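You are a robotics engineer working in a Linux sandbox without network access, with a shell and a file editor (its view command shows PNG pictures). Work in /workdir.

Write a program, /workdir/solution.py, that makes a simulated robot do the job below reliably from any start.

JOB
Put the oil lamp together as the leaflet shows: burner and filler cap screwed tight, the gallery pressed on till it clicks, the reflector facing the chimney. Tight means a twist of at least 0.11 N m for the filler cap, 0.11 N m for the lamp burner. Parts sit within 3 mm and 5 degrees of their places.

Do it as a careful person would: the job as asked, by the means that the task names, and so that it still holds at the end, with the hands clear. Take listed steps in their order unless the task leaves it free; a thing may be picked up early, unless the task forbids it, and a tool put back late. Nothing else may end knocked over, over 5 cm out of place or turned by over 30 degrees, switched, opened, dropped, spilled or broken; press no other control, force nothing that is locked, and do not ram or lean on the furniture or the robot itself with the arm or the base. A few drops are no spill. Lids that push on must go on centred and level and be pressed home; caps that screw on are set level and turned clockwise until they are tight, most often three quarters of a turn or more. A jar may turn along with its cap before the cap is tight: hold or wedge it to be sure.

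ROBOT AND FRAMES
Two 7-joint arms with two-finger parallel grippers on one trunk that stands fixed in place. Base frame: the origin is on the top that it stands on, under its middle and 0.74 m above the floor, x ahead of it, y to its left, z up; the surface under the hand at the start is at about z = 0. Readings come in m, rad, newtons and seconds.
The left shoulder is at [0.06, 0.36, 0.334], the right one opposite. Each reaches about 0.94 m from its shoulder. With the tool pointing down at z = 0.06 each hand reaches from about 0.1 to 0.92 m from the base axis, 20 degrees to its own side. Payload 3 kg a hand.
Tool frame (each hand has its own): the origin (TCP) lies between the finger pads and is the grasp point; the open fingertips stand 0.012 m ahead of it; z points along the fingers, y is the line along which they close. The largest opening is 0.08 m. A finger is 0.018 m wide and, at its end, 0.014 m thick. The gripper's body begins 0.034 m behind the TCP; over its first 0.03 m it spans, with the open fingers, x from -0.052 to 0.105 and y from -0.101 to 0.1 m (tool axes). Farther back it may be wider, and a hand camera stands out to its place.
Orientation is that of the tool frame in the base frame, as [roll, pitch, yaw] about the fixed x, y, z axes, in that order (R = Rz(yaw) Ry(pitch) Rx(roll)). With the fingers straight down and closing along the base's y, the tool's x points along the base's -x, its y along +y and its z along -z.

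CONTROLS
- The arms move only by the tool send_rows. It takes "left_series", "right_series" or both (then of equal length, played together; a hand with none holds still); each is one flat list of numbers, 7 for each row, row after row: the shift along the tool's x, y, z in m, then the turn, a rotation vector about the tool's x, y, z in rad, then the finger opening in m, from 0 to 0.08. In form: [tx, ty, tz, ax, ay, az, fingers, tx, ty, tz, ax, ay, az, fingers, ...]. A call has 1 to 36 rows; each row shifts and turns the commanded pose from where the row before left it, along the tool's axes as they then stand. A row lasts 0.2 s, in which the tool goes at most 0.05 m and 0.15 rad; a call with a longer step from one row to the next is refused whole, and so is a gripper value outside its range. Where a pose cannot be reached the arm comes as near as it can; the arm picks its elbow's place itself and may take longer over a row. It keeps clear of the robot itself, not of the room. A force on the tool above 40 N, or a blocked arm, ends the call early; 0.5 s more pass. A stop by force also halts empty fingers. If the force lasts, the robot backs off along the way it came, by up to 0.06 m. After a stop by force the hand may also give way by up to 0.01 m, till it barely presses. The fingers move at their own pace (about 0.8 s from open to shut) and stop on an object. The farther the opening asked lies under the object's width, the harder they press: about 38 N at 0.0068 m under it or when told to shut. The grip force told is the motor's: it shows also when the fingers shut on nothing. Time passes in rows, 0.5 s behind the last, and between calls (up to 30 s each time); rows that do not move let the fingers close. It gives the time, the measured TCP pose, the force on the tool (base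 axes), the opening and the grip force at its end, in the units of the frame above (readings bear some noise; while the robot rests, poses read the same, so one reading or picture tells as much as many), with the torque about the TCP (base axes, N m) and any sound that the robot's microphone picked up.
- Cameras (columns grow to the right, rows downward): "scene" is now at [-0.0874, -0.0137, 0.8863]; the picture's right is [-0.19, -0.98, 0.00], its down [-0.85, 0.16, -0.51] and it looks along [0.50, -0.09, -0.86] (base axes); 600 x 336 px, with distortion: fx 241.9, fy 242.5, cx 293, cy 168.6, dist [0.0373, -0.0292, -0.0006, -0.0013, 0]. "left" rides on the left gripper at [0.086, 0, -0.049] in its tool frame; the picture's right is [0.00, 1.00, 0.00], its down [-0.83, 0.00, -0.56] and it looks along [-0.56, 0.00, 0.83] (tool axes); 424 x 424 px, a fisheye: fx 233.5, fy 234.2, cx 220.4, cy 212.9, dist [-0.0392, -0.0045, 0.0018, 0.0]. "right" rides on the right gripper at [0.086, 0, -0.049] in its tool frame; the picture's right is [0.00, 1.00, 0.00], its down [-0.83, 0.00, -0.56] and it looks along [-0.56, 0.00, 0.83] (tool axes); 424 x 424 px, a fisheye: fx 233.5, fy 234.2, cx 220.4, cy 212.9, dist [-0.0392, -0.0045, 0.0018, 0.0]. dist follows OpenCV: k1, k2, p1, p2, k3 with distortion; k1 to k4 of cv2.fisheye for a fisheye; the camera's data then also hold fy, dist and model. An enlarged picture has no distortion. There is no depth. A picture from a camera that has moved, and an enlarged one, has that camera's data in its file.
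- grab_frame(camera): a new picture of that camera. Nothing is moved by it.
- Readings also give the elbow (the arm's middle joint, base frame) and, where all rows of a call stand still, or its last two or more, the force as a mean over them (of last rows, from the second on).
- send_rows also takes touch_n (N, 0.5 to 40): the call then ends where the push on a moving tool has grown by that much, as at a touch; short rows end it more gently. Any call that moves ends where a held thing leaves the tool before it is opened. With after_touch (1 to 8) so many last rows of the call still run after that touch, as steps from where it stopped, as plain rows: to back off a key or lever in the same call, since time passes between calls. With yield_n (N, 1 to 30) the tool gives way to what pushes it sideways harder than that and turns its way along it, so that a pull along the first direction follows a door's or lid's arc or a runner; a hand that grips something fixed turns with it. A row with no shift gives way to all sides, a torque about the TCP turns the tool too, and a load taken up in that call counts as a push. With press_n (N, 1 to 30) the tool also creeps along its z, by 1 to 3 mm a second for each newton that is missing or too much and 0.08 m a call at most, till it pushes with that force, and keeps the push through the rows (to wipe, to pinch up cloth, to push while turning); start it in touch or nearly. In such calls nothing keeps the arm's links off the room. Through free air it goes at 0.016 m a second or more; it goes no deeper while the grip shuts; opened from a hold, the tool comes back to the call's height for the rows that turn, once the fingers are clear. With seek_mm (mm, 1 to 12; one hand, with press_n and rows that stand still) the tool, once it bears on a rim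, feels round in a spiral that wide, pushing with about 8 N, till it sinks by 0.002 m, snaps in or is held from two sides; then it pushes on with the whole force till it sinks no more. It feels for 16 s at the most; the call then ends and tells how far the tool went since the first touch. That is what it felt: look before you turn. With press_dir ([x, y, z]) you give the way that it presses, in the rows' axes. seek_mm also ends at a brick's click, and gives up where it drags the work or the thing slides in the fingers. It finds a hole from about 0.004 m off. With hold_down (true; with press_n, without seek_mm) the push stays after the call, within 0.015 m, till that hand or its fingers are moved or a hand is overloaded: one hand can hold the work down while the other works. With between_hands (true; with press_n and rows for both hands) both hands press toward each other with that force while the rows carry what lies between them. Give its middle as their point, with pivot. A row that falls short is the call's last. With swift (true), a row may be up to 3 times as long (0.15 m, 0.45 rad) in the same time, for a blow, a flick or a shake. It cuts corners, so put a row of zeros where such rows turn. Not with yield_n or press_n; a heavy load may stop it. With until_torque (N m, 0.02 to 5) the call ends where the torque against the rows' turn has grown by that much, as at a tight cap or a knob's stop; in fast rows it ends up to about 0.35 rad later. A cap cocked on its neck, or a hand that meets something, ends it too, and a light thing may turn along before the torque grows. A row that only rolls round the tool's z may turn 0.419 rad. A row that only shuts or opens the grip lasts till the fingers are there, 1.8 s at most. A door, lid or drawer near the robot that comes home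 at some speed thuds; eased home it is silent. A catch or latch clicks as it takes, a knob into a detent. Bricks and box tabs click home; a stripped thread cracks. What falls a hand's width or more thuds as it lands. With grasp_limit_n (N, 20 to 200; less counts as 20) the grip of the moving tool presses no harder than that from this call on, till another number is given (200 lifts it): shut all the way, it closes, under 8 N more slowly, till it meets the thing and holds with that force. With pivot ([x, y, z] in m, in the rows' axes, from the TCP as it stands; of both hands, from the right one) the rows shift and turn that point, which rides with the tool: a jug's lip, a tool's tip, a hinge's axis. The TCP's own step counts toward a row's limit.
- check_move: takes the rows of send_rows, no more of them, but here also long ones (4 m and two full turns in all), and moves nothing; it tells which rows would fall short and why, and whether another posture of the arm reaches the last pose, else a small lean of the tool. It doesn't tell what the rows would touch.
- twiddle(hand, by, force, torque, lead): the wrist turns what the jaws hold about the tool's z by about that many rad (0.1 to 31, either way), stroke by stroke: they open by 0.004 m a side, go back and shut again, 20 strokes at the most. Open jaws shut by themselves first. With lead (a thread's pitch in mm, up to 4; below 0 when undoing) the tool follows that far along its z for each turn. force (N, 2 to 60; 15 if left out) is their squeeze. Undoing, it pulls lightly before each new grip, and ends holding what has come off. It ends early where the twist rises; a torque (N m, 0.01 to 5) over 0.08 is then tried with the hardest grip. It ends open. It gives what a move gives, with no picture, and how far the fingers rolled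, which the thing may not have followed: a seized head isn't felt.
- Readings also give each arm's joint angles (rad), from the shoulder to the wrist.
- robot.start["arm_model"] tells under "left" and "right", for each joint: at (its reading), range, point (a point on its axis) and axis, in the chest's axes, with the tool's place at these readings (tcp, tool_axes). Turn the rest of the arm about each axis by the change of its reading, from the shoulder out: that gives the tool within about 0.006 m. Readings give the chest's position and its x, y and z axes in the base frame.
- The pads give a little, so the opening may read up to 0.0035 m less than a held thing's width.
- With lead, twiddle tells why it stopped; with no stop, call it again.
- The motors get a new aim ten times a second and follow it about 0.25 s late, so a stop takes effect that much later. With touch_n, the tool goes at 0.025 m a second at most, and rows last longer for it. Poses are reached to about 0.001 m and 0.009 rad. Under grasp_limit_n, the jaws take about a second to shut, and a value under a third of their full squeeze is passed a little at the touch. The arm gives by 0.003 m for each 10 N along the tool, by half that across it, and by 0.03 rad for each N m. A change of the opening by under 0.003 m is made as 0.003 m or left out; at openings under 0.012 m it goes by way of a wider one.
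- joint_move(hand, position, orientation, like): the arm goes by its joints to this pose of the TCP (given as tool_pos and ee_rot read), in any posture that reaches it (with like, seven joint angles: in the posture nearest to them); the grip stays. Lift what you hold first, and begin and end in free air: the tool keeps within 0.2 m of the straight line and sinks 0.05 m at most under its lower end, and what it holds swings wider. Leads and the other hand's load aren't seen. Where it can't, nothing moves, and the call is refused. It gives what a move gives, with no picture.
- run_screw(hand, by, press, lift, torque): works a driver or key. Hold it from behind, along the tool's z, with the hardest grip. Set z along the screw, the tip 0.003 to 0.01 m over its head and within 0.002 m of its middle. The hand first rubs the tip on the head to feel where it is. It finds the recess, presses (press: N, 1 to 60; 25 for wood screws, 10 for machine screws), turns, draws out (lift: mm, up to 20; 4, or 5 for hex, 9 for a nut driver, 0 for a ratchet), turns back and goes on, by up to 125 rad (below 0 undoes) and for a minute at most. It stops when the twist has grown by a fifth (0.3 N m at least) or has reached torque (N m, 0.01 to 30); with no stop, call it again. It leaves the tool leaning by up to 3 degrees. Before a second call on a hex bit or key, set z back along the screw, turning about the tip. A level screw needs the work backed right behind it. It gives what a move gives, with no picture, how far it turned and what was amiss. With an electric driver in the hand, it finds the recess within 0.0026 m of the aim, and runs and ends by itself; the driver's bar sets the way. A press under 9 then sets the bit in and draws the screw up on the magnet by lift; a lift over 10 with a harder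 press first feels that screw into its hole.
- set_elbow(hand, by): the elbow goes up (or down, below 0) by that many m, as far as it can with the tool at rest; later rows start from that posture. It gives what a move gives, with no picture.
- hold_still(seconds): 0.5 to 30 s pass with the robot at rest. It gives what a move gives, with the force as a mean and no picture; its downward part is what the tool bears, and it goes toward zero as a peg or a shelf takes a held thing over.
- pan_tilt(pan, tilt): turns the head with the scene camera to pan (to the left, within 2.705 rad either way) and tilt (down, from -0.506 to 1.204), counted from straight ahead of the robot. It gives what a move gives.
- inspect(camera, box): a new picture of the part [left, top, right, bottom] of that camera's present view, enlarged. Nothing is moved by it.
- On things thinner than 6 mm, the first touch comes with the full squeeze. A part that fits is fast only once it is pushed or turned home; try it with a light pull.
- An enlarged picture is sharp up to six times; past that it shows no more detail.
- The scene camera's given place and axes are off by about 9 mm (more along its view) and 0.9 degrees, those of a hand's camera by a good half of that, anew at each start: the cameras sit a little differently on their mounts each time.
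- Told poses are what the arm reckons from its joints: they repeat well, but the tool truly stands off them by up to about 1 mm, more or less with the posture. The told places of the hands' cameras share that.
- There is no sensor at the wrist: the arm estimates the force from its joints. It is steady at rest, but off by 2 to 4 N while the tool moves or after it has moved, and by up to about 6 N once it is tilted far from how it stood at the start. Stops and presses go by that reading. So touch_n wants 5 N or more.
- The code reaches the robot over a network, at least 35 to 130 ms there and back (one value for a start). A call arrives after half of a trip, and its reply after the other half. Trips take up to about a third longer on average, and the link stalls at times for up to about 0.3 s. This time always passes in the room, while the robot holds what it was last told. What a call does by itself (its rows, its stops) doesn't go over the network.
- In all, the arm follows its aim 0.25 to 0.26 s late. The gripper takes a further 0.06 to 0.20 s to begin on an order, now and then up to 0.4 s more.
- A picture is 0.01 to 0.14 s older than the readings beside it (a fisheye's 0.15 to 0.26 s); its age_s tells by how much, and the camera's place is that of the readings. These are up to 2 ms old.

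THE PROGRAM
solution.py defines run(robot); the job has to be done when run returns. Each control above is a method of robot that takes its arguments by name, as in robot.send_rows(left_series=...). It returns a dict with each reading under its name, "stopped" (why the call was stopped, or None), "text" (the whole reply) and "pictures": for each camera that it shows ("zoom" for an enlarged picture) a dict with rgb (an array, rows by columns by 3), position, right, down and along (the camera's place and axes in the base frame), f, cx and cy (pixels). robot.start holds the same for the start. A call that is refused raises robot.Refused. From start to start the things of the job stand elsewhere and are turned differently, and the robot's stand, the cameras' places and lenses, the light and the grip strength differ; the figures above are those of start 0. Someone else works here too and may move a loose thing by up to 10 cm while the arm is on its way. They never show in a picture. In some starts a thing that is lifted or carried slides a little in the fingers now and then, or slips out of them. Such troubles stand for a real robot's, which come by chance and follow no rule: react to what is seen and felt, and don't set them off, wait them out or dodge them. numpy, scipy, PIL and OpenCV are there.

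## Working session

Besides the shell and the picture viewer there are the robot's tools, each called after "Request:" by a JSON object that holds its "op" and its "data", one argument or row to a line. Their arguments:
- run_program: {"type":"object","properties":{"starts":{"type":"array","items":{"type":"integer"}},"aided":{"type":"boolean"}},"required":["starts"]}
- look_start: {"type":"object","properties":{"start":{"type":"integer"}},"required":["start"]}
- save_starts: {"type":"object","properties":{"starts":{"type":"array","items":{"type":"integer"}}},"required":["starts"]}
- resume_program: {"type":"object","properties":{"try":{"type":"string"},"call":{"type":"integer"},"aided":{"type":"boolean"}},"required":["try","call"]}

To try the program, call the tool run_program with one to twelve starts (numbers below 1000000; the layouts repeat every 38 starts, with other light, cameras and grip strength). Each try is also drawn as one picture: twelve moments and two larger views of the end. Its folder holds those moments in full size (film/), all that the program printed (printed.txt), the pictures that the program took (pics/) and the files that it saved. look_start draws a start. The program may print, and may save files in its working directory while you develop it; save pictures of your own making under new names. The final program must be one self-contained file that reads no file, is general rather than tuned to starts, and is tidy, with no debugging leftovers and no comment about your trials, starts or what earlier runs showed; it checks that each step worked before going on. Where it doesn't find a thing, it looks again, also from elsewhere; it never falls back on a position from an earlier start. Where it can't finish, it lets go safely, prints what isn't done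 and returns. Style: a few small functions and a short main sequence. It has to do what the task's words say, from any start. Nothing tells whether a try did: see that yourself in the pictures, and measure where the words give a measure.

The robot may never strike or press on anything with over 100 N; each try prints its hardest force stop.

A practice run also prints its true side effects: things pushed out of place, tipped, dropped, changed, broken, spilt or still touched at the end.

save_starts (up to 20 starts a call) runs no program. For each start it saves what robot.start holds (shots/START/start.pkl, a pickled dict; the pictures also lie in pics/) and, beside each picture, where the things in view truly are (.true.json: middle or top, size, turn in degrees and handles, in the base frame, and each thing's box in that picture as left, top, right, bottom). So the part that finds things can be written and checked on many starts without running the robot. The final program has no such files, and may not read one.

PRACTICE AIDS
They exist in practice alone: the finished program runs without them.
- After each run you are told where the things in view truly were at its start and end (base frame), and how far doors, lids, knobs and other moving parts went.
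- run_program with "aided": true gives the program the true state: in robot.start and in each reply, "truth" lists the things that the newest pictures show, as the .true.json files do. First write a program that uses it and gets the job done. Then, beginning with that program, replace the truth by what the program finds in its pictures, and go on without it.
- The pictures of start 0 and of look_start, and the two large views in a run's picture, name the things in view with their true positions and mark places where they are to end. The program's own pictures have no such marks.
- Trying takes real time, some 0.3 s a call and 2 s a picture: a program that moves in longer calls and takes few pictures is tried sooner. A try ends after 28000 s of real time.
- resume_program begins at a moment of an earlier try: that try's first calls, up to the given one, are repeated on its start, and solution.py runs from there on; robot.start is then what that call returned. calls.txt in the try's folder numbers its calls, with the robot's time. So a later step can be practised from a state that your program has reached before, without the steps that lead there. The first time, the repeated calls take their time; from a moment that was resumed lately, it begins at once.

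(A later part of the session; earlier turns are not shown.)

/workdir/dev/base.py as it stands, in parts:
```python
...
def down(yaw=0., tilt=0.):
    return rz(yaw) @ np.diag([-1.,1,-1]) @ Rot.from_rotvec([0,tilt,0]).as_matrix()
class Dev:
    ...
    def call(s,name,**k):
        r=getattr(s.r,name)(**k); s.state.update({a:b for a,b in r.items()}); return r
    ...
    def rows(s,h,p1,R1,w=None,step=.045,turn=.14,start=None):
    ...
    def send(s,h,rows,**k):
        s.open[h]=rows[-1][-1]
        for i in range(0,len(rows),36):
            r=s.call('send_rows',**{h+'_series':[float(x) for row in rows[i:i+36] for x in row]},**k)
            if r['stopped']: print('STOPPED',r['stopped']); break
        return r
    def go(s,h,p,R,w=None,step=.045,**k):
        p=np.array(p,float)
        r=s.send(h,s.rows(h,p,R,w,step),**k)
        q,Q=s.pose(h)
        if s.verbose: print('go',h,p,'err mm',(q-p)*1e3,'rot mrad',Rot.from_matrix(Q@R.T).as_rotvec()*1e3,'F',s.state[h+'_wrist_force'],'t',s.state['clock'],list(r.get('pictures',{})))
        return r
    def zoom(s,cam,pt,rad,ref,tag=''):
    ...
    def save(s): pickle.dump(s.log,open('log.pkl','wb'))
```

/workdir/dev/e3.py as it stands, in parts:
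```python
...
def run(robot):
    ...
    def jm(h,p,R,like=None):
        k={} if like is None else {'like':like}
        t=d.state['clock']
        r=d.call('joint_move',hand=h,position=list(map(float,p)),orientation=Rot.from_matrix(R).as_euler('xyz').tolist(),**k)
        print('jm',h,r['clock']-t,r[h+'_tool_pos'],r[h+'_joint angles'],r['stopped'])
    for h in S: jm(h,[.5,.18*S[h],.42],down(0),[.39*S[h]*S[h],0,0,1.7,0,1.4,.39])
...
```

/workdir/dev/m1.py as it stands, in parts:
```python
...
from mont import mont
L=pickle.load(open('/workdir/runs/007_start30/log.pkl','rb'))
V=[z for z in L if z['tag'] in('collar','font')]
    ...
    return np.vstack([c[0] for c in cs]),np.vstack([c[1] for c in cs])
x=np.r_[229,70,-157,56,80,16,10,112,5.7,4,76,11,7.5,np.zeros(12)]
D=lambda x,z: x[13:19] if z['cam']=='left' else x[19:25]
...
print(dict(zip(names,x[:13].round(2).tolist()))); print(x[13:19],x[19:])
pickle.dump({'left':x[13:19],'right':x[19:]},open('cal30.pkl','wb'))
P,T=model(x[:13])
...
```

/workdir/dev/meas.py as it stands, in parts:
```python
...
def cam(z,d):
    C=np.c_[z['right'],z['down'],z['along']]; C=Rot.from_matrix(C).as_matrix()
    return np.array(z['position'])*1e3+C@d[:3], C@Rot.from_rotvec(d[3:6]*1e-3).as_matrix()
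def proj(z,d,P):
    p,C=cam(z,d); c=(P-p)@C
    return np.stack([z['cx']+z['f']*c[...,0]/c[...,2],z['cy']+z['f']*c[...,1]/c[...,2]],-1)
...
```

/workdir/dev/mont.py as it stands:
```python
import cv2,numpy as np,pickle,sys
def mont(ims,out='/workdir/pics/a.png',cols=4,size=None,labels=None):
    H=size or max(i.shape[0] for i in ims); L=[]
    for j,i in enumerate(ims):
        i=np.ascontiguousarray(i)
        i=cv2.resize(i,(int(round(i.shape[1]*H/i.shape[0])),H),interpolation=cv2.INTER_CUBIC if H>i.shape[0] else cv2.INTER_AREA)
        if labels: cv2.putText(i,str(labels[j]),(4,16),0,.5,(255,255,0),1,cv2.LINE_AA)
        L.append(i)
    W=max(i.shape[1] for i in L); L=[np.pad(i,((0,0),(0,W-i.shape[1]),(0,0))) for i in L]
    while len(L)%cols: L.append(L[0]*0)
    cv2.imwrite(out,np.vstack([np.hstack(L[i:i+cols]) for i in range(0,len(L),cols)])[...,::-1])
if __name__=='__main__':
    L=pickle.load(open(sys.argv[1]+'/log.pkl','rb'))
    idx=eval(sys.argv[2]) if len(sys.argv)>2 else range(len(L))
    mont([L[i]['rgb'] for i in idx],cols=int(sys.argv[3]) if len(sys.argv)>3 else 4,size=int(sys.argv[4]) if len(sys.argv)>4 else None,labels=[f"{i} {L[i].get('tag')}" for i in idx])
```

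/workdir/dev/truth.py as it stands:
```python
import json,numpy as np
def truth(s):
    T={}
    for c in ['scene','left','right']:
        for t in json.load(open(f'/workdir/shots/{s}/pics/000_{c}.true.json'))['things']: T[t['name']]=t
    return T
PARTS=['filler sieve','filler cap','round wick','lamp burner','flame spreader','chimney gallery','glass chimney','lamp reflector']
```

View /workdir/pics/a.png

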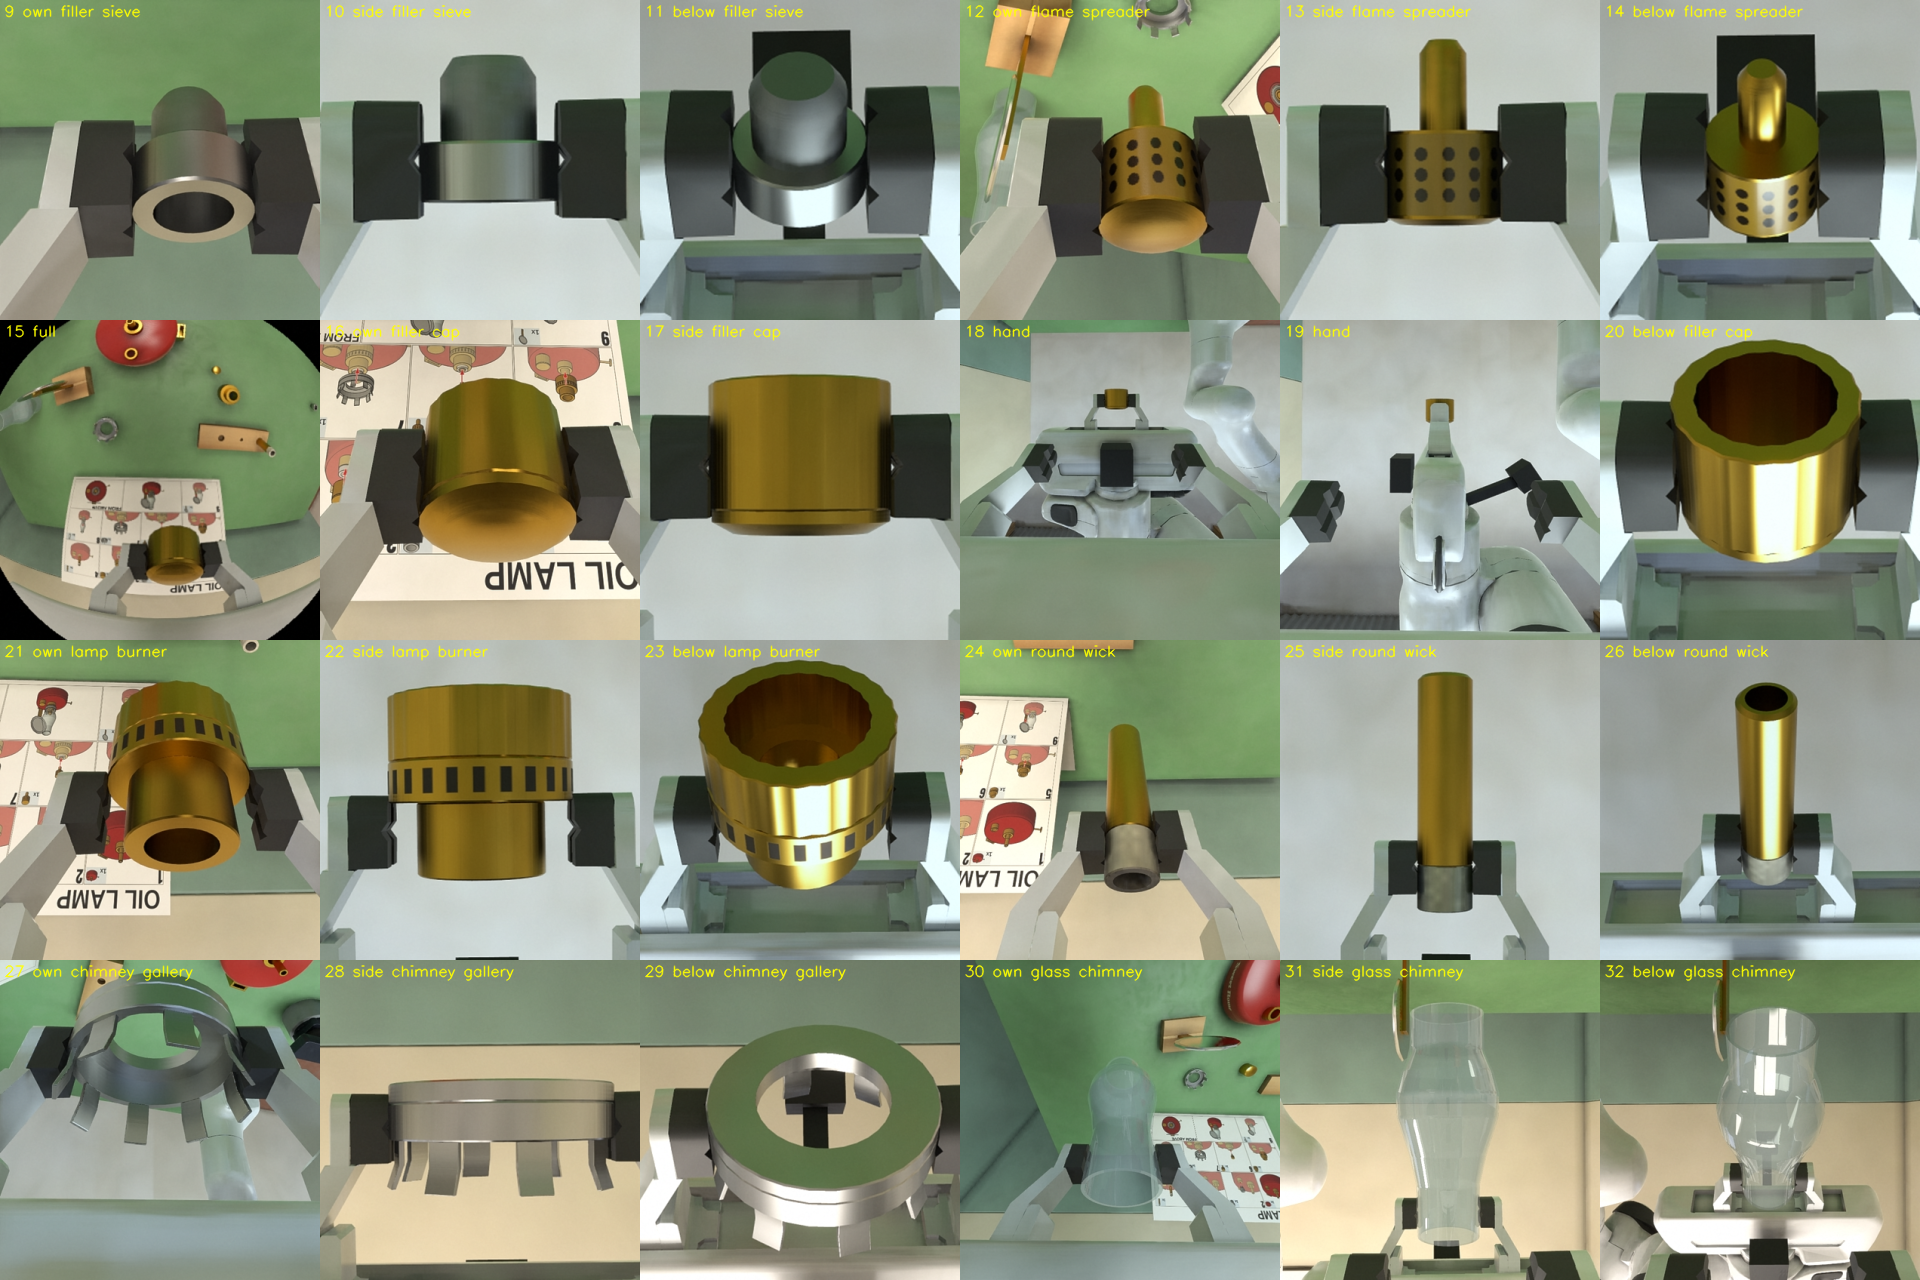

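```bash
cd /workdir/dev; sed -e "s#007_start30#008_start0#; s/229,70,-157,56,80,16,10,112,5.7,4,76,11,7.5/214,-151,-7,58,78,16.6,10.3,112,5.8,4,78,11.4,7.85/; s/cal30/cal0/; /^mont(/d" m1.py > m2.py; python3 m2.py | tail -10
cat > m3.py <<'EOF'
from meas import *
from mont import mont
L=pickle.load(open('/workdir/runs/008_start0/log.pkl','rb')); cal=pickle.load(open('cal0.pkl','rb'))
def rect(i,hw,z0,z1,step,px=620):
    z=L[i]; h='left' if z['cam']=='right' else 'right'; s=z['state']
    p=np.array(s[h+'_tool_pos'])*1e3
    k=(z1-z0)/px
    X,Z=np.meshgrid(np.arange(-hw,hw,k),np.arange(z1,z0,-k))
    u=proj(z,cal[z['cam']],np.stack([p[0]+X,p[1]+0*X,p[2]+Z],-1)).astype('f4')
    im=cv2.remap(z['rgb'],u[...,0],u[...,1],cv2.INTER_CUBIC); o=im.copy()
    for v in np.arange(-200,200,step):
        cv2.line(o,(int((v+hw)/k),0),(int((v+hw)/k),px),(255,0,0),1); cv2.line(o,(0,int((z1-v)/k)),(2000,int((z1-v)/k)),(255,0,0),1)
    im=cv2.addWeighted(im,.65,o,.35,0)
    for v in np.arange(-200,200,step):
        cv2.putText(im,str(v),(int((v+hw)/k)+1,px-4),0,.35,(0,0,255)); cv2.putText(im,str(v),(1,int((z1-v)/k)-1),0,.35,(0,0,255))
    print(i,z['tag'],p,cam(z,cal[z['cam']])[0]-p)
    return im
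mont([rect(10,16,-22,10,2),rect(13,18,-24,12,2),rect(17,20,-24,16,2),rect(22,28,-42,14,4),rect(25,48,-80,16,5),rect(28,34,-34,34,4)],cols=3)
mont([rect(31,50,-145,20,10,800),rect(18,110,-25,125,10,800),rect(19,110,-25,125,10,800)][:1]+[rect(19,110,-25,125,10,800)],cols=2,out='/workdir/pics/b.png')
EOF
python3 m3.py
```

```text
{'x': 213.6, 'y': -150.88, 'ang': -6.74, 'dn': 58.03, 'zc': 77.56, 'rco': 16.43, 'rci': 10.32, 'zt': 112.0, 'rto': 4.06, 'rti': 4.06, 'zn': 77.48, 'rno': 11.46, 'rni': 7.84}
[-4.32  -3.86  -2.561  0.408  4.394 12.423] [  1.892   5.695   6.641   6.516 -15.329   4.007]
left collar 506 [-0.02  -0.017]
left collar 626 [-0.018 -0.002]
left collar 420 [0.073 0.016]
left collar 540 [-0.011  0.026]
right collar 508 [-0.053 -0.025]
right collar 472 [0.04  0.083]
right collar 335 [0.022 0.063]
right collar 458 [ 0.02  -0.083]
10 side filler sieve [359.   99.  329.3] [   0.735 -181.437   -1.222]
13 side flame spreader [360.   99.5 329.3] [  -1.074 -181.781   -0.273]
17 side filler cap [360.7 100.3 330. ] [   0.192 -182.648    1.276]
22 side lamp burner [360.6  99.7 330.6] [  -3.239 -182.632   -9.719]
25 side round wick [359.9 100.1 329.8] [  -0.482 -233.153  -24.608]
28 side chimney gallery [360.1 -99.9 330. ] [ -3.036 192.475  -6.032]
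31 side glass chimney [359.3 -99.5 328.9] [ -3.142 242.757 -66.737]
18 hand [360.7 100.3 330. ] [   0.192 -182.648    1.276]
19 hand [359.9 159.3 329.7] [   0.794 -241.747    1.576]
19 hand [359.9 159.3 329.7] [   0.794 -241.747    1.576]
```

View /workdir/pics/a.png

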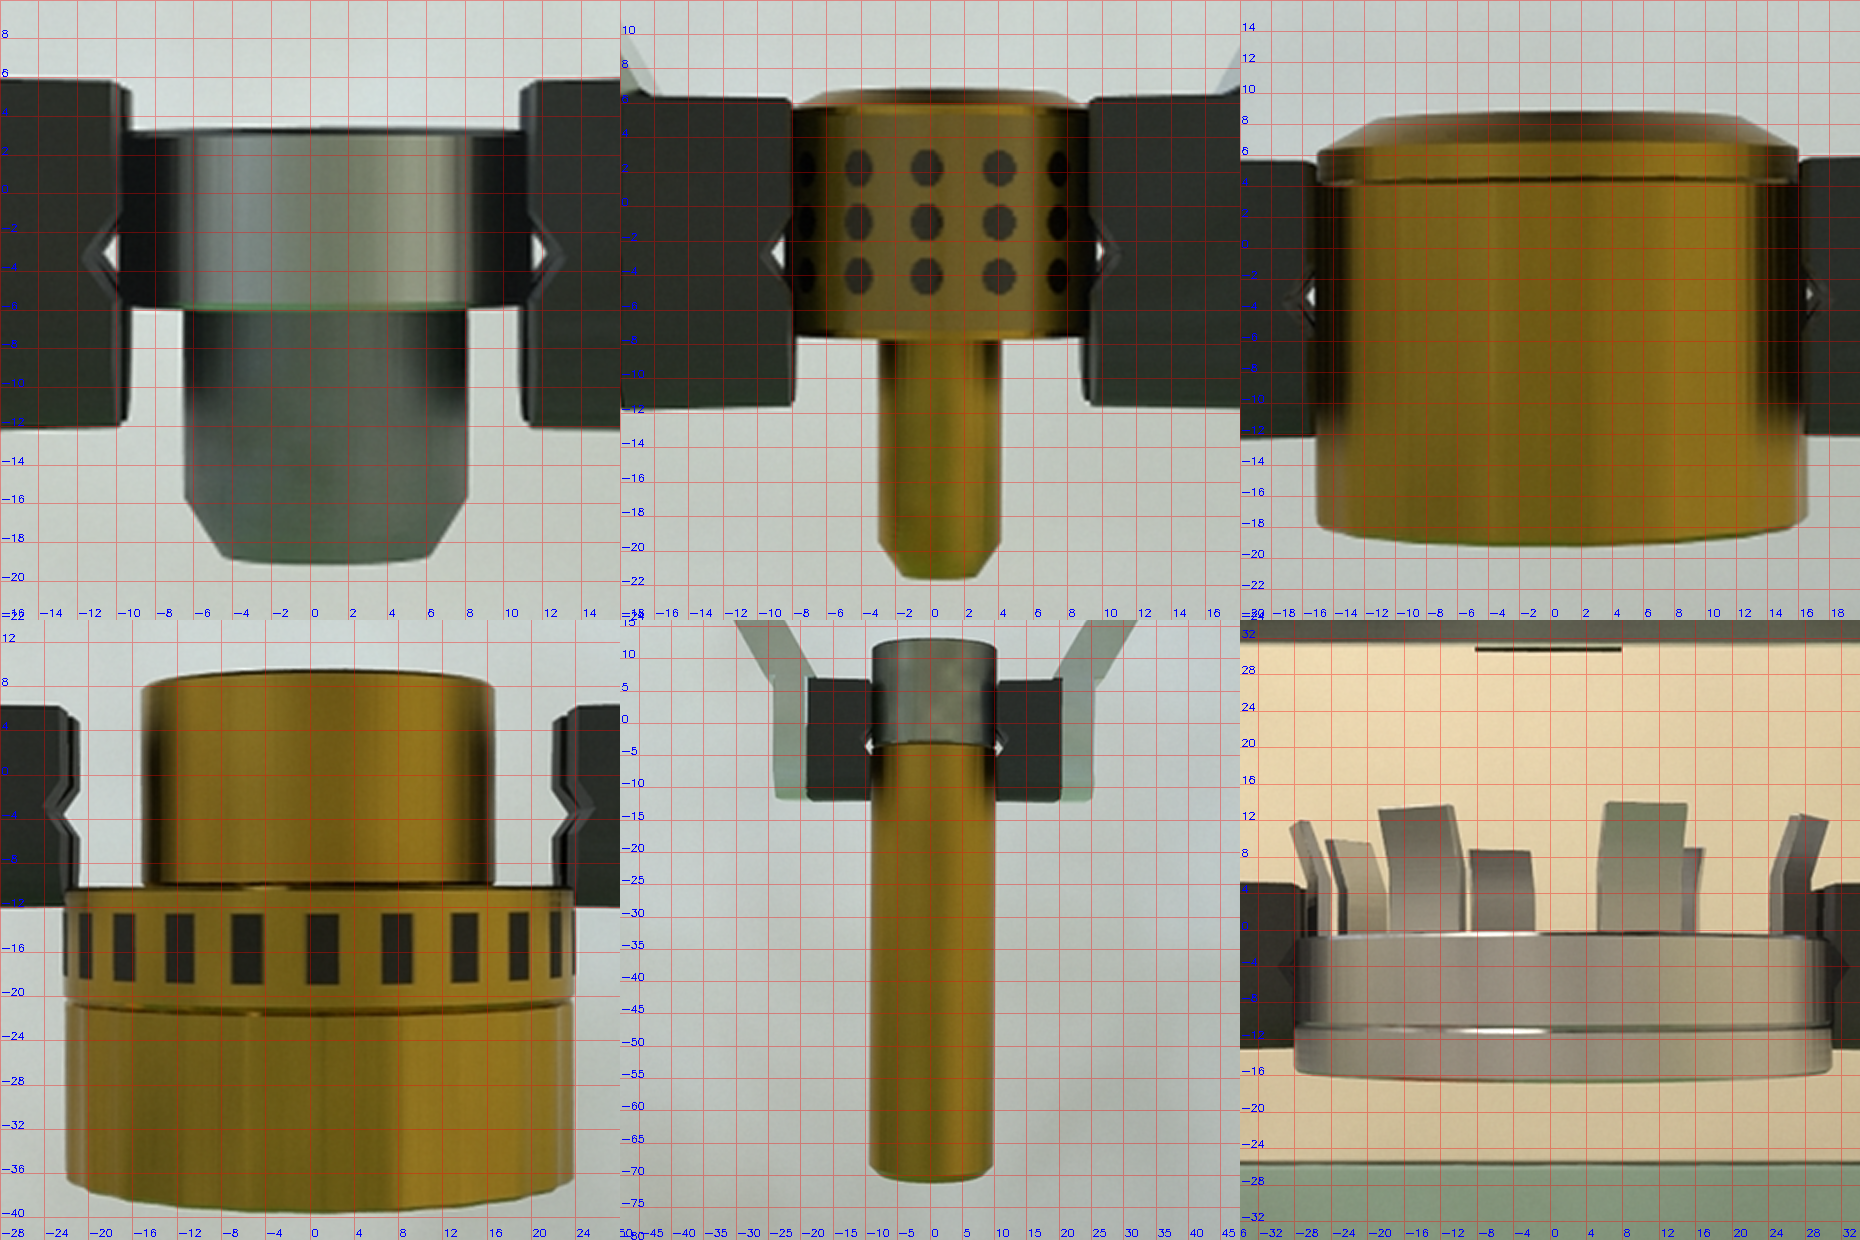

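View /workdir/pics/b.png

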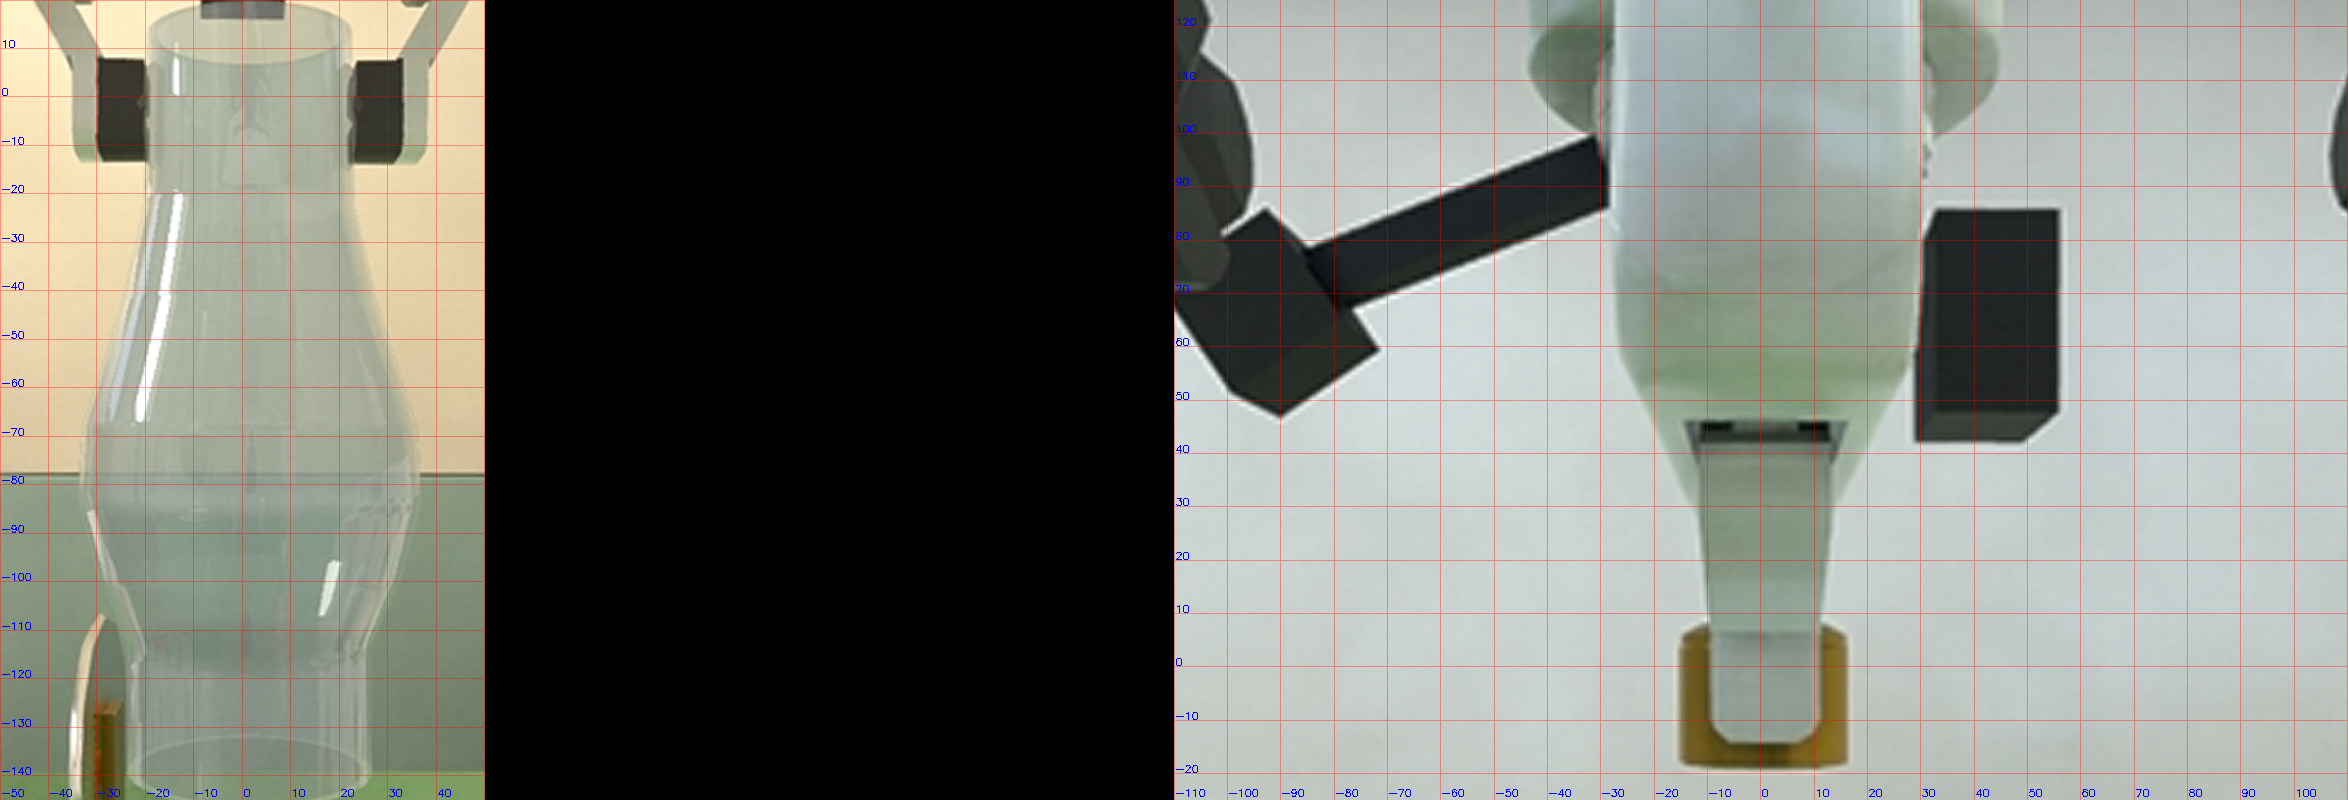

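```bash
cd /workdir
cd dev; cat > m4.py <<'EOF'
from meas import *
from mont import mont
L=pickle.load(open('/workdir/runs/007_start30/log.pkl','rb')); cal=pickle.load(open('cal30.pkl','rb'))
def rect(z,o,ex,ey,xr,yr,step,px=620,cal=cal):
    k=(yr[1]-yr[0])/px
    X,Y=np.meshgrid(np.arange(*xr,k),np.arange(yr[1],yr[0],-k))
    u=proj(z,cal[z['cam']],np.array(o)+X[...,None]*np.array(ex)+Y[...,None]*np.array(ey)).astype('f4')
    im=cv2.remap(z['rgb'],u[...,0],u[...,1],cv2.INTER_CUBIC); o=im.copy()
    for v in np.arange(-400,400,step):
        cv2.line(o,(int((v-xr[0])/k),0),(int((v-xr[0])/k),px),(0,255,255),1); cv2.line(o,(0,int((yr[1]-v)/k)),(2000,int((yr[1]-v)/k)),(0,255,255),1)
    im=cv2.addWeighted(im,.75,o,.25,0)
    for v in np.arange(-400,400,step):
        cv2.putText(im,str(v),(int((v-xr[0])/k)+1,px-4),0,.35,(255,255,255)); cv2.putText(im,str(v),(1,int((yr[1]-v)/k)-1),0,.35,(255,255,255))
    return im
if __name__=='__main__':
    a=-1.5772; ex=[np.cos(a),np.sin(a),0]; ey=[-np.sin(a),np.cos(a),0]; o=np.array([222.67,70.35,0])
    ims=[]
    for i in (3,7,24,28,32,31):
        print(i,L[i]['tag'],(cam(L[i],cal[L[i]['cam']])[0]-o)@np.array([ex,ey,[0,0,1]]).T)
        ims.append(rect(L[i],o+[0,0,56],ex,ey,(-24,24),(62,102),4,420))
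    mont(ims,cols=3)
EOF
python3 m4.py
```

```text
3 collar [ 84.117   0.627 249.804]
7 collar [ 43.681  77.872 220.49 ]
24 collar [-82.985   0.989 243.215]
28 collar [-40.608  78.793 213.604]
32 collar [ 77.577 -26.871 203.219]
31 font [ 77.577 -26.871 203.219]
```

View /workdir/pics/a.png

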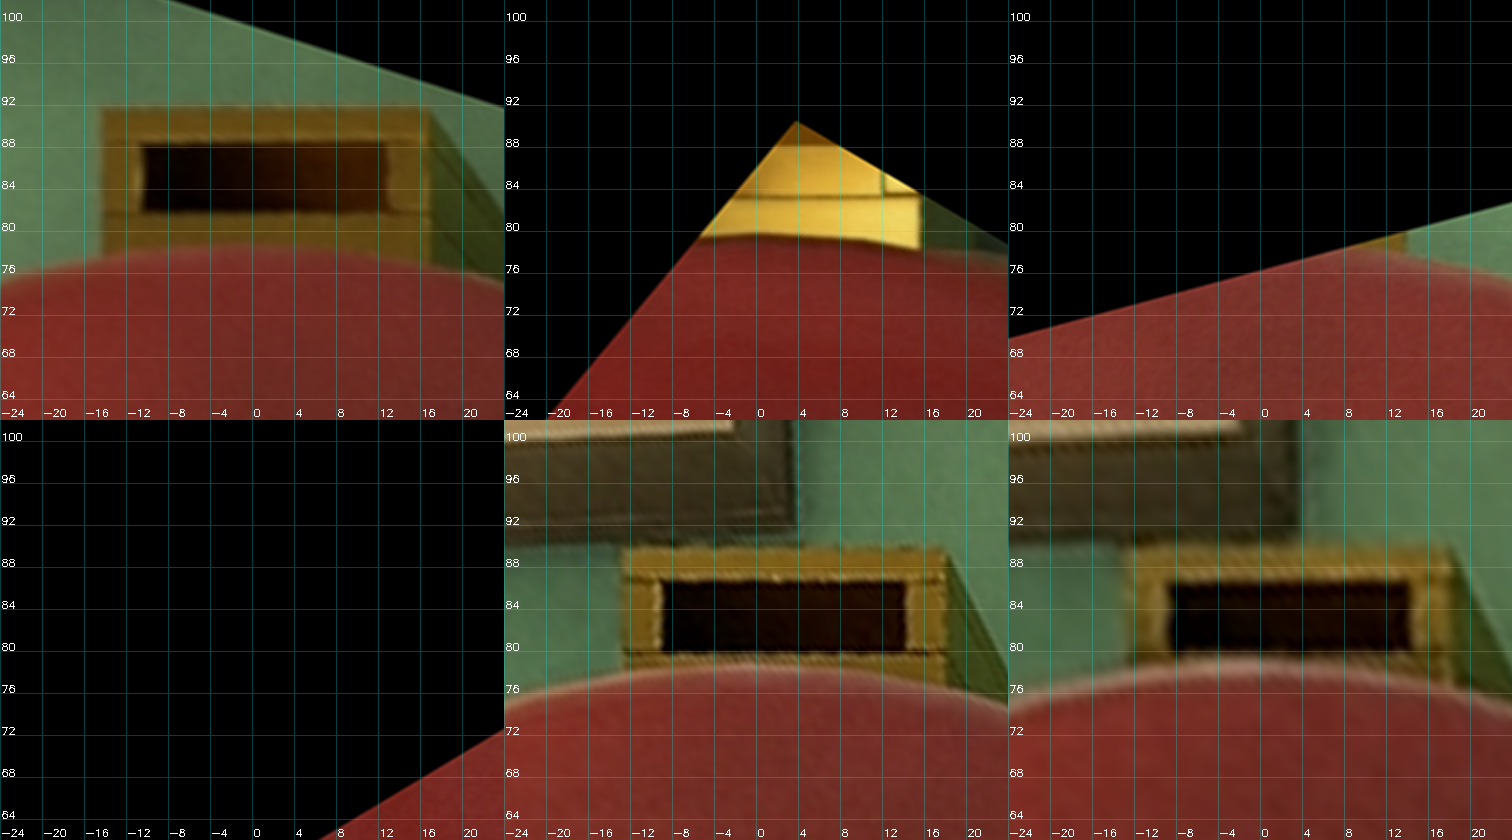

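```bash
cd /workdir; cat > dev/e4.py <<'EOF'
import sys; sys.path.insert(0,'/workdir/dev')
from base import *
def run(robot):
    d=Dev(robot); S={'left':1,'right':-1}
    def shot(h,items,full=False):
        d.call('hold_still',seconds=.7)
        g=robot.grab_frame(camera=h)['pictures'][h]
        if full: d.log.append(dict(g,tag='full',cam=h))
        for tag,pt,rad in items: d.zoom(h,pt,rad,g,tag)
    def jm(h,p,R,like=None):
        k={} if like is None else {'like':like}
        r=d.call('joint_move',hand=h,position=list(map(float,p)),orientation=Rot.from_matrix(R).as_euler('xyz').tolist(),**k)
        print('jm',h,r[h+'_tool_pos'],r[h+'_joint angles'],r['stopped'])
    for h in S: jm(h,[.5,.18*S[h],.42],down(0),[.39,0,0,1.7,0,1.4,.39])
    r=d.call('pan_tilt',pan=0,tilt=1.15)
    shot('scene',[],True)
    d.go('left',[.42,.45,.35],down(0))
    F=np.array([.2227,.0704,0]); B=F+[.087,0,.052]
    h='right'
    for p,yaw in (([.28,.07,.16],3.1),([.31,.07,.16],1.57),([.31,.07,.16],2.4),([.36,.07,.16],0)):
        d.go(h,p,down(yaw)); shot(h,[('bracket',B,.028)])
    d.go(h,[.25,-.08,.25],down(1.57)); d.go(h,[.25,-.08,.075],down(1.57)); shot(h,[('fontside',F+[0,0,.05],.11)])
    d.go(h,[.25,-.08,.25],down(1.57)); d.go(h,[.12,-.1,.25],down(2.5));  d.go(h,[.15,-.08,.2],down(2.7)); shot(h,[('post',[0,0,.08],.16)],True)
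    d.go(h,[.3,-.1,.3],down(1.2)); d.go(h,[.339,-.258,.3],down(1.745),w=.04)
    Rf=np.array([.339,-.258,.139])
    shot(h,[('refl',Rf-[0,0,.04],.11)])
    d.go(h,[.337,-.258,.178],down(1.745),touch_n=8); shot(h,[('refl',Rf-[0,0,.04],.11)])
    r=d.send(h,[[0]*6+[0]],grasp_limit_n=20); print(r[h+'_width'],r[h+'_grasp_force'])
    d.go(h,[.337,-.258,.25],down(1.745),step=.01);  shot(h,[('own',[.339,-.258,.17],.11),('tip',[.342,-.257,.07],.035)])
    H=np.array([.36,-.12,.4]); d.go(h,H,down(1.571))
    Ro=down(-1.571,0)@Rot.from_rotvec([0,-.973,0]).as_matrix(); c=H+[0,.28,-.08]
    d.go('left',c-Ro@[.086,0,-.049],Ro)
    shot('left',[('edge',H-[0,0,.08],.11),('tip',H-[0,0,.16],.03),('top',H-[0,0,.02],.04)])
    d.go(h,H,down(0)); shot('left',[('edge',H-[0,0,.08],.11),('tip',H-[0,0,.16],.03)])
    Ro=down(-2.5,0)@Rot.from_rotvec([0,-.973,0]).as_matrix()
    d.go(h,[.45,-.4,.4],down(0));  d.go('left',[.35,.1,.35],Ro); shot('left',[('post',[0,0,.3],.35)],True)
    Ro=down(-1.571,0)@Rot.from_rotvec([0,-.973,0]).as_matrix()
    d.go('left',[.3,.1,.33],Ro); shot('left',[('base',[0.06,-.36,.2],.3)])
    d.save()
EOF
cp dev/e4.py solution.py
```

```text
(no output)
```

Request:
{"op": "run_program", "data": {
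  "starts": [30]
}}

```text
start 30: the program ran to its end; ended at 81 s after 69 calls; force stops 0; side effects: oil reflector is still touched; picture: runs/009_start30/film.png
truly, at the start (base frame, m): oil lamp font middle [0.23, 0.081, 0.056], turned -90.0 degrees; filler sieve middle [0.256, 0.326, 0.011], turned 134.0 degrees; round wick middle [0.383, 0.261, 0.045], turned -88.0 degrees; flame spreader middle [0.322, 0.428, 0.014], turned 65.0 degrees; glass chimney middle [0.439, -0.409, 0.075], turned 102.0 degrees; lamp reflector middle [0.339, -0.258, 0.097], turned -80.0 degrees; filler cap middle [0.446, 0.058, 0.013], turned -171.0 degrees; lamp burner middle [0.525, 0.239, 0.022], turned -55.0 degrees; chimney gallery middle [0.213, -0.184, 0.013], turned -63.0 degrees; lamp leaflet middle [0.6, -0.027, 0.133], turned -95.0 degrees; lamp parts rack middle [0.386, 0.191, 0.008], turned -88.0 degrees; slotted block middle [0.342, -0.257, 0.018], turned -80.0 degrees
truly, at the end (base frame, m): oil lamp font middle [0.23, 0.081, 0.056], turned -90.0 degrees; filler sieve middle [0.256, 0.326, 0.011], turned 134.0 degrees; round wick middle [0.383, 0.261, 0.045], turned -88.0 degrees; flame spreader middle [0.322, 0.428, 0.014], turned 65.0 degrees; glass chimney middle [0.439, -0.409, 0.075], turned 102.0 degrees; lamp reflector middle [0.448, -0.403, 0.319], turned 179.0 degrees; filler cap middle [0.446, 0.058, 0.013], turned -171.0 degrees; lamp burner middle [0.525, 0.239, 0.022], turned -55.0 degrees; chimney gallery middle [0.213, -0.184, 0.013], turned -63.0 degrees; lamp parts rack middle [0.386, 0.191, 0.008], turned -88.0 degrees; lamp leaflet middle [0.6, -0.027, 0.133], turned -95.0 degrees; slotted block middle [0.342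, -0.257, 0.018], turned -80.0 degrees
jm left [0.4999, 0.1796, 0.4202] [0.223, -0.272, 0.148, 2.138, 0.04, 1.271, 0.354] None
jm right [0.5, -0.18, 0.4202] [0.175, -0.276, 0.192, 2.136, 0.052, 1.272, 0.346] None
0.004 18.7
```

```bash
cd /workdir; python3 dev/mont.py runs/009_start30 "range(1,20)" 5 380
```

```text
(no output)
```

View /workdir/pics/a.png

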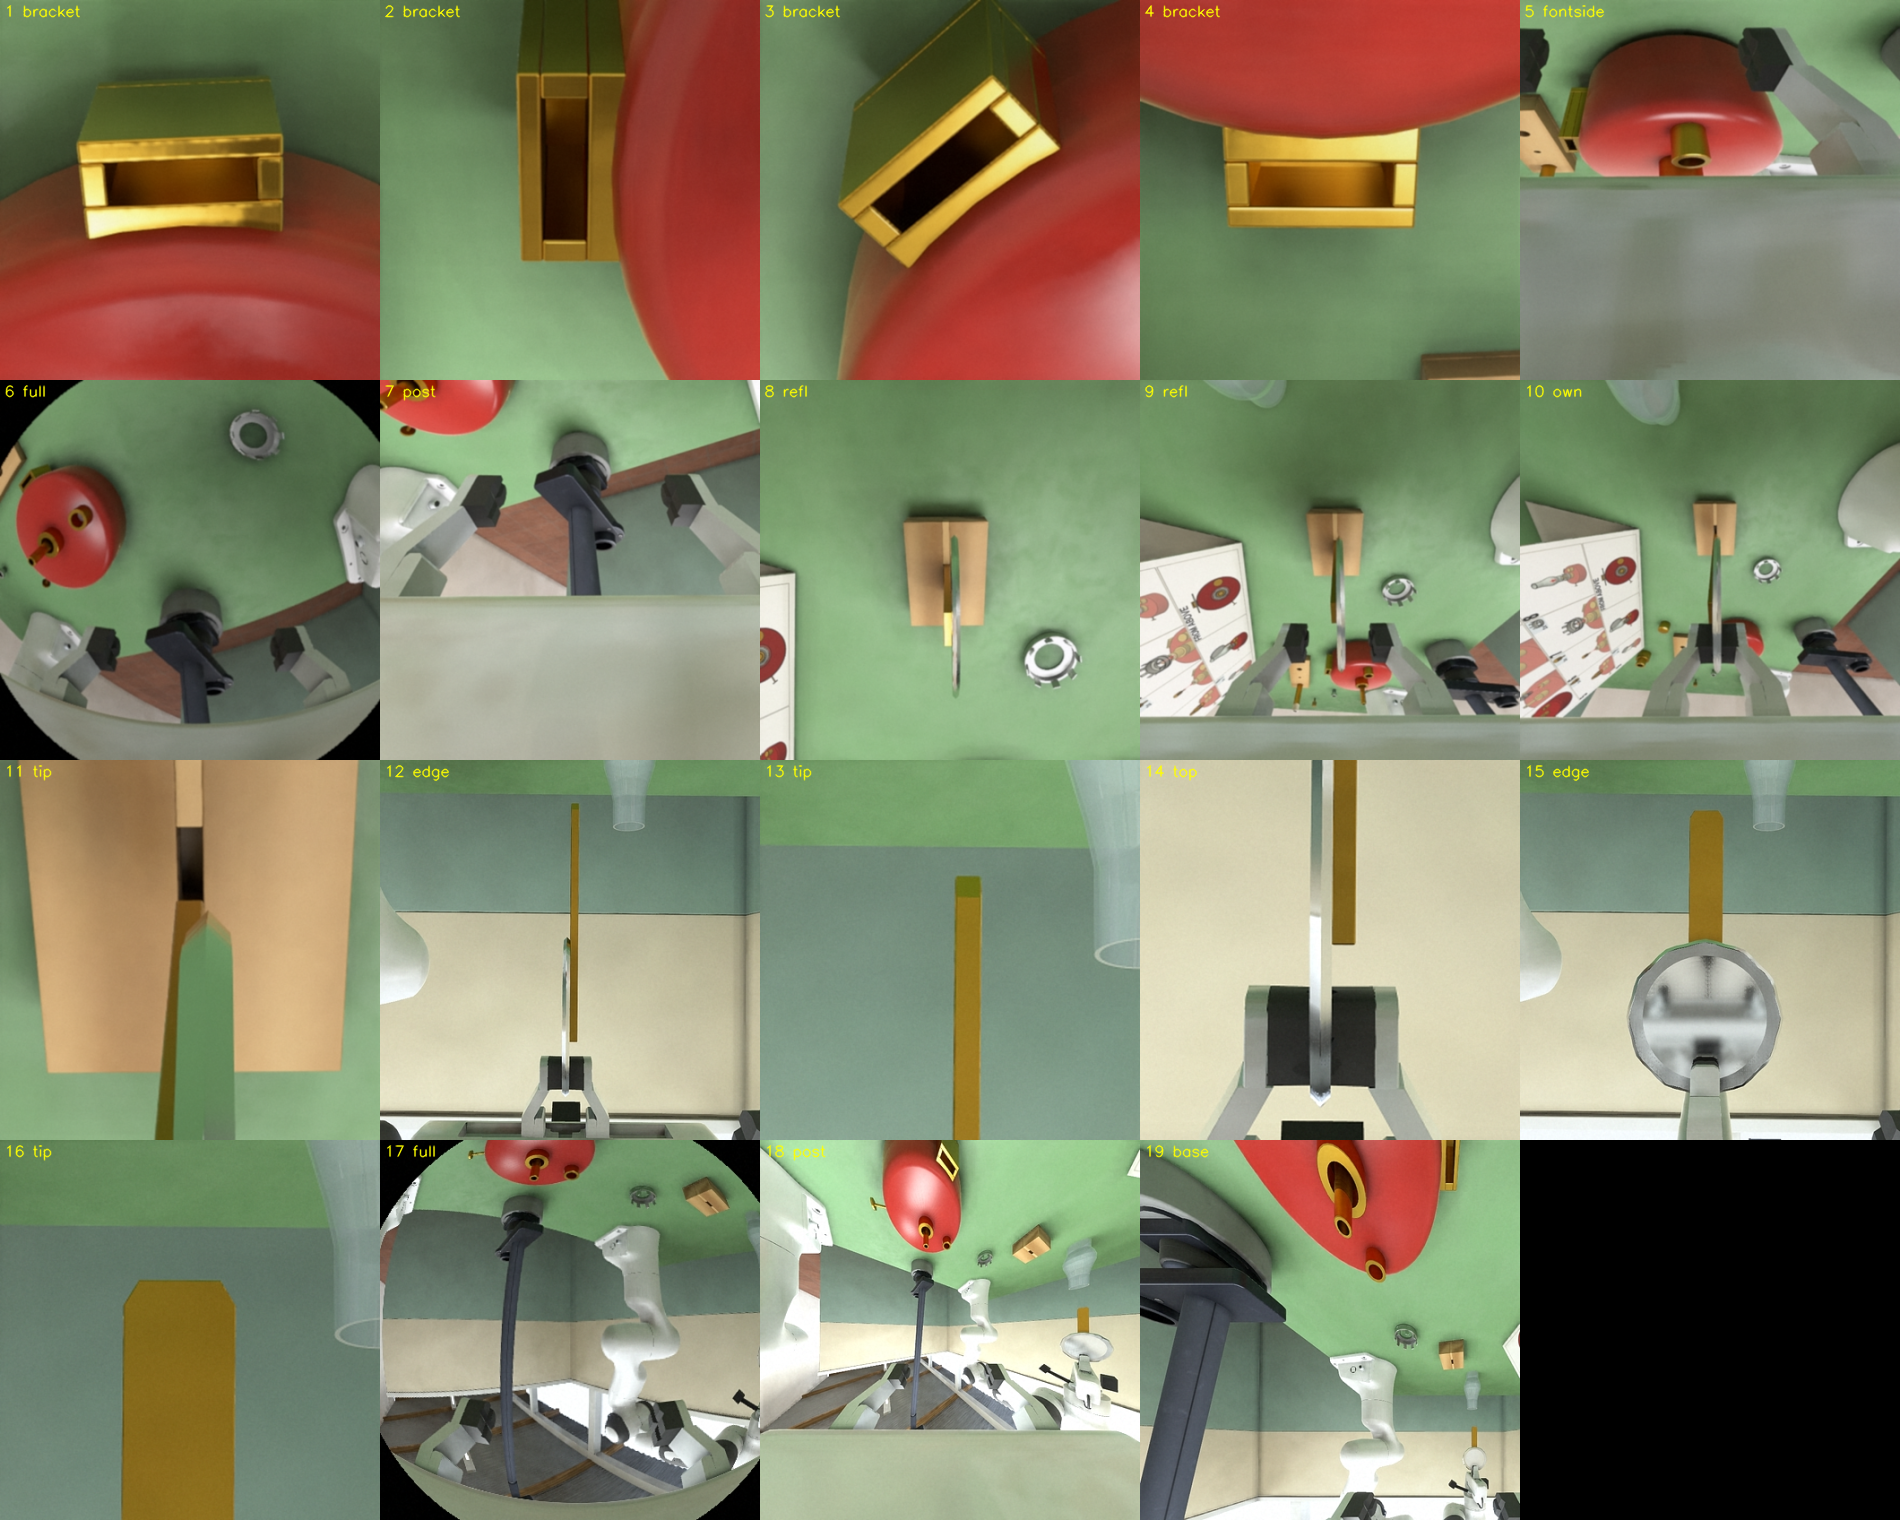

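```bash
cd /workdir/dev; cat > m5.py <<'EOF'
from m4 import *
M=pickle.load(open('/workdir/runs/009_start30/log.pkl','rb'))
a=-1.5772; ex=[np.cos(a),np.sin(a),0]; ey=[-np.sin(a),np.cos(a),0]; o=np.array([222.67,70.35,0])
ims=[rect(M[i],o+[0,0,52],ex,ey,(-20,20),(70,102),2,480) for i in (1,2,4)]
def tool(i): return np.array(M[i]['state']['right_tool_pos'])*1e3
ims.append(rect(M[14],tool(14),[1,0,0],[0,0,1],(-24,24),(-40,16),4,480))
ims.append(rect(M[13],tool(13),[1,0,0],[0,0,1],(-16,16),(-180,-150),2,480))
ims.append(rect(M[16],tool(16)+[0,4,0],[1,0,0],[0,0,1],(-16,16),(-180,-150),2,480))
ims.append(rect(M[15],tool(15),[1,0,0],[0,0,1],(-70,70),(-100,20),10,480))
c=cam(M[5],cal['right'])[0]; v=(o-c); v[2]=0; v/=np.linalg.norm(v); print(c-o)
ims.append(rect(M[5],o,[v[1],-v[0],0],[0,0,1],(0,110),(-10,80),10,480))
c=cam(M[7],cal['right'])[0]; print(c)
ims.append(rect(M[18],[0,0,0],[1,0,0],[0,0,1],(-200,200),(-20,300),40,480))
mont(ims,cols=3)
print(cam(M[18],cal['left'])[0])
def tri(obs):
    A=0;b=0
    for z,u in obs:
        p,C=cam(z,cal[z['cam']]); d=C@[(u[0]-z['cx'])/z['f'],(u[1]-z['cy'])/z['f'],1]; d/=np.linalg.norm(d); N=np.eye(3)-np.outer(d,d); A=A+N; b=b+N@p
    return np.linalg.solve(A,b)
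k=424/380
print('plate tip',tri([(M[7],np.array([541-380,478-380])*k),(M[10],np.array([1803-1520,650-380])*k)]))
print('plate tip',tri([(M[7],np.array([548-380,466-380])*k),(M[19],np.array([1285-1140,1312-1140])*k)]))
EOF
python3 m5.py
```

```text
[  26.601 -234.924  126.472]
[ 225.485 -116.539  249.598]
[418.104 147.766 305.43 ]
plate tip [ 6.531 66.453 39.19 ]
plate tip [ 90.245  -8.236 105.471]
```

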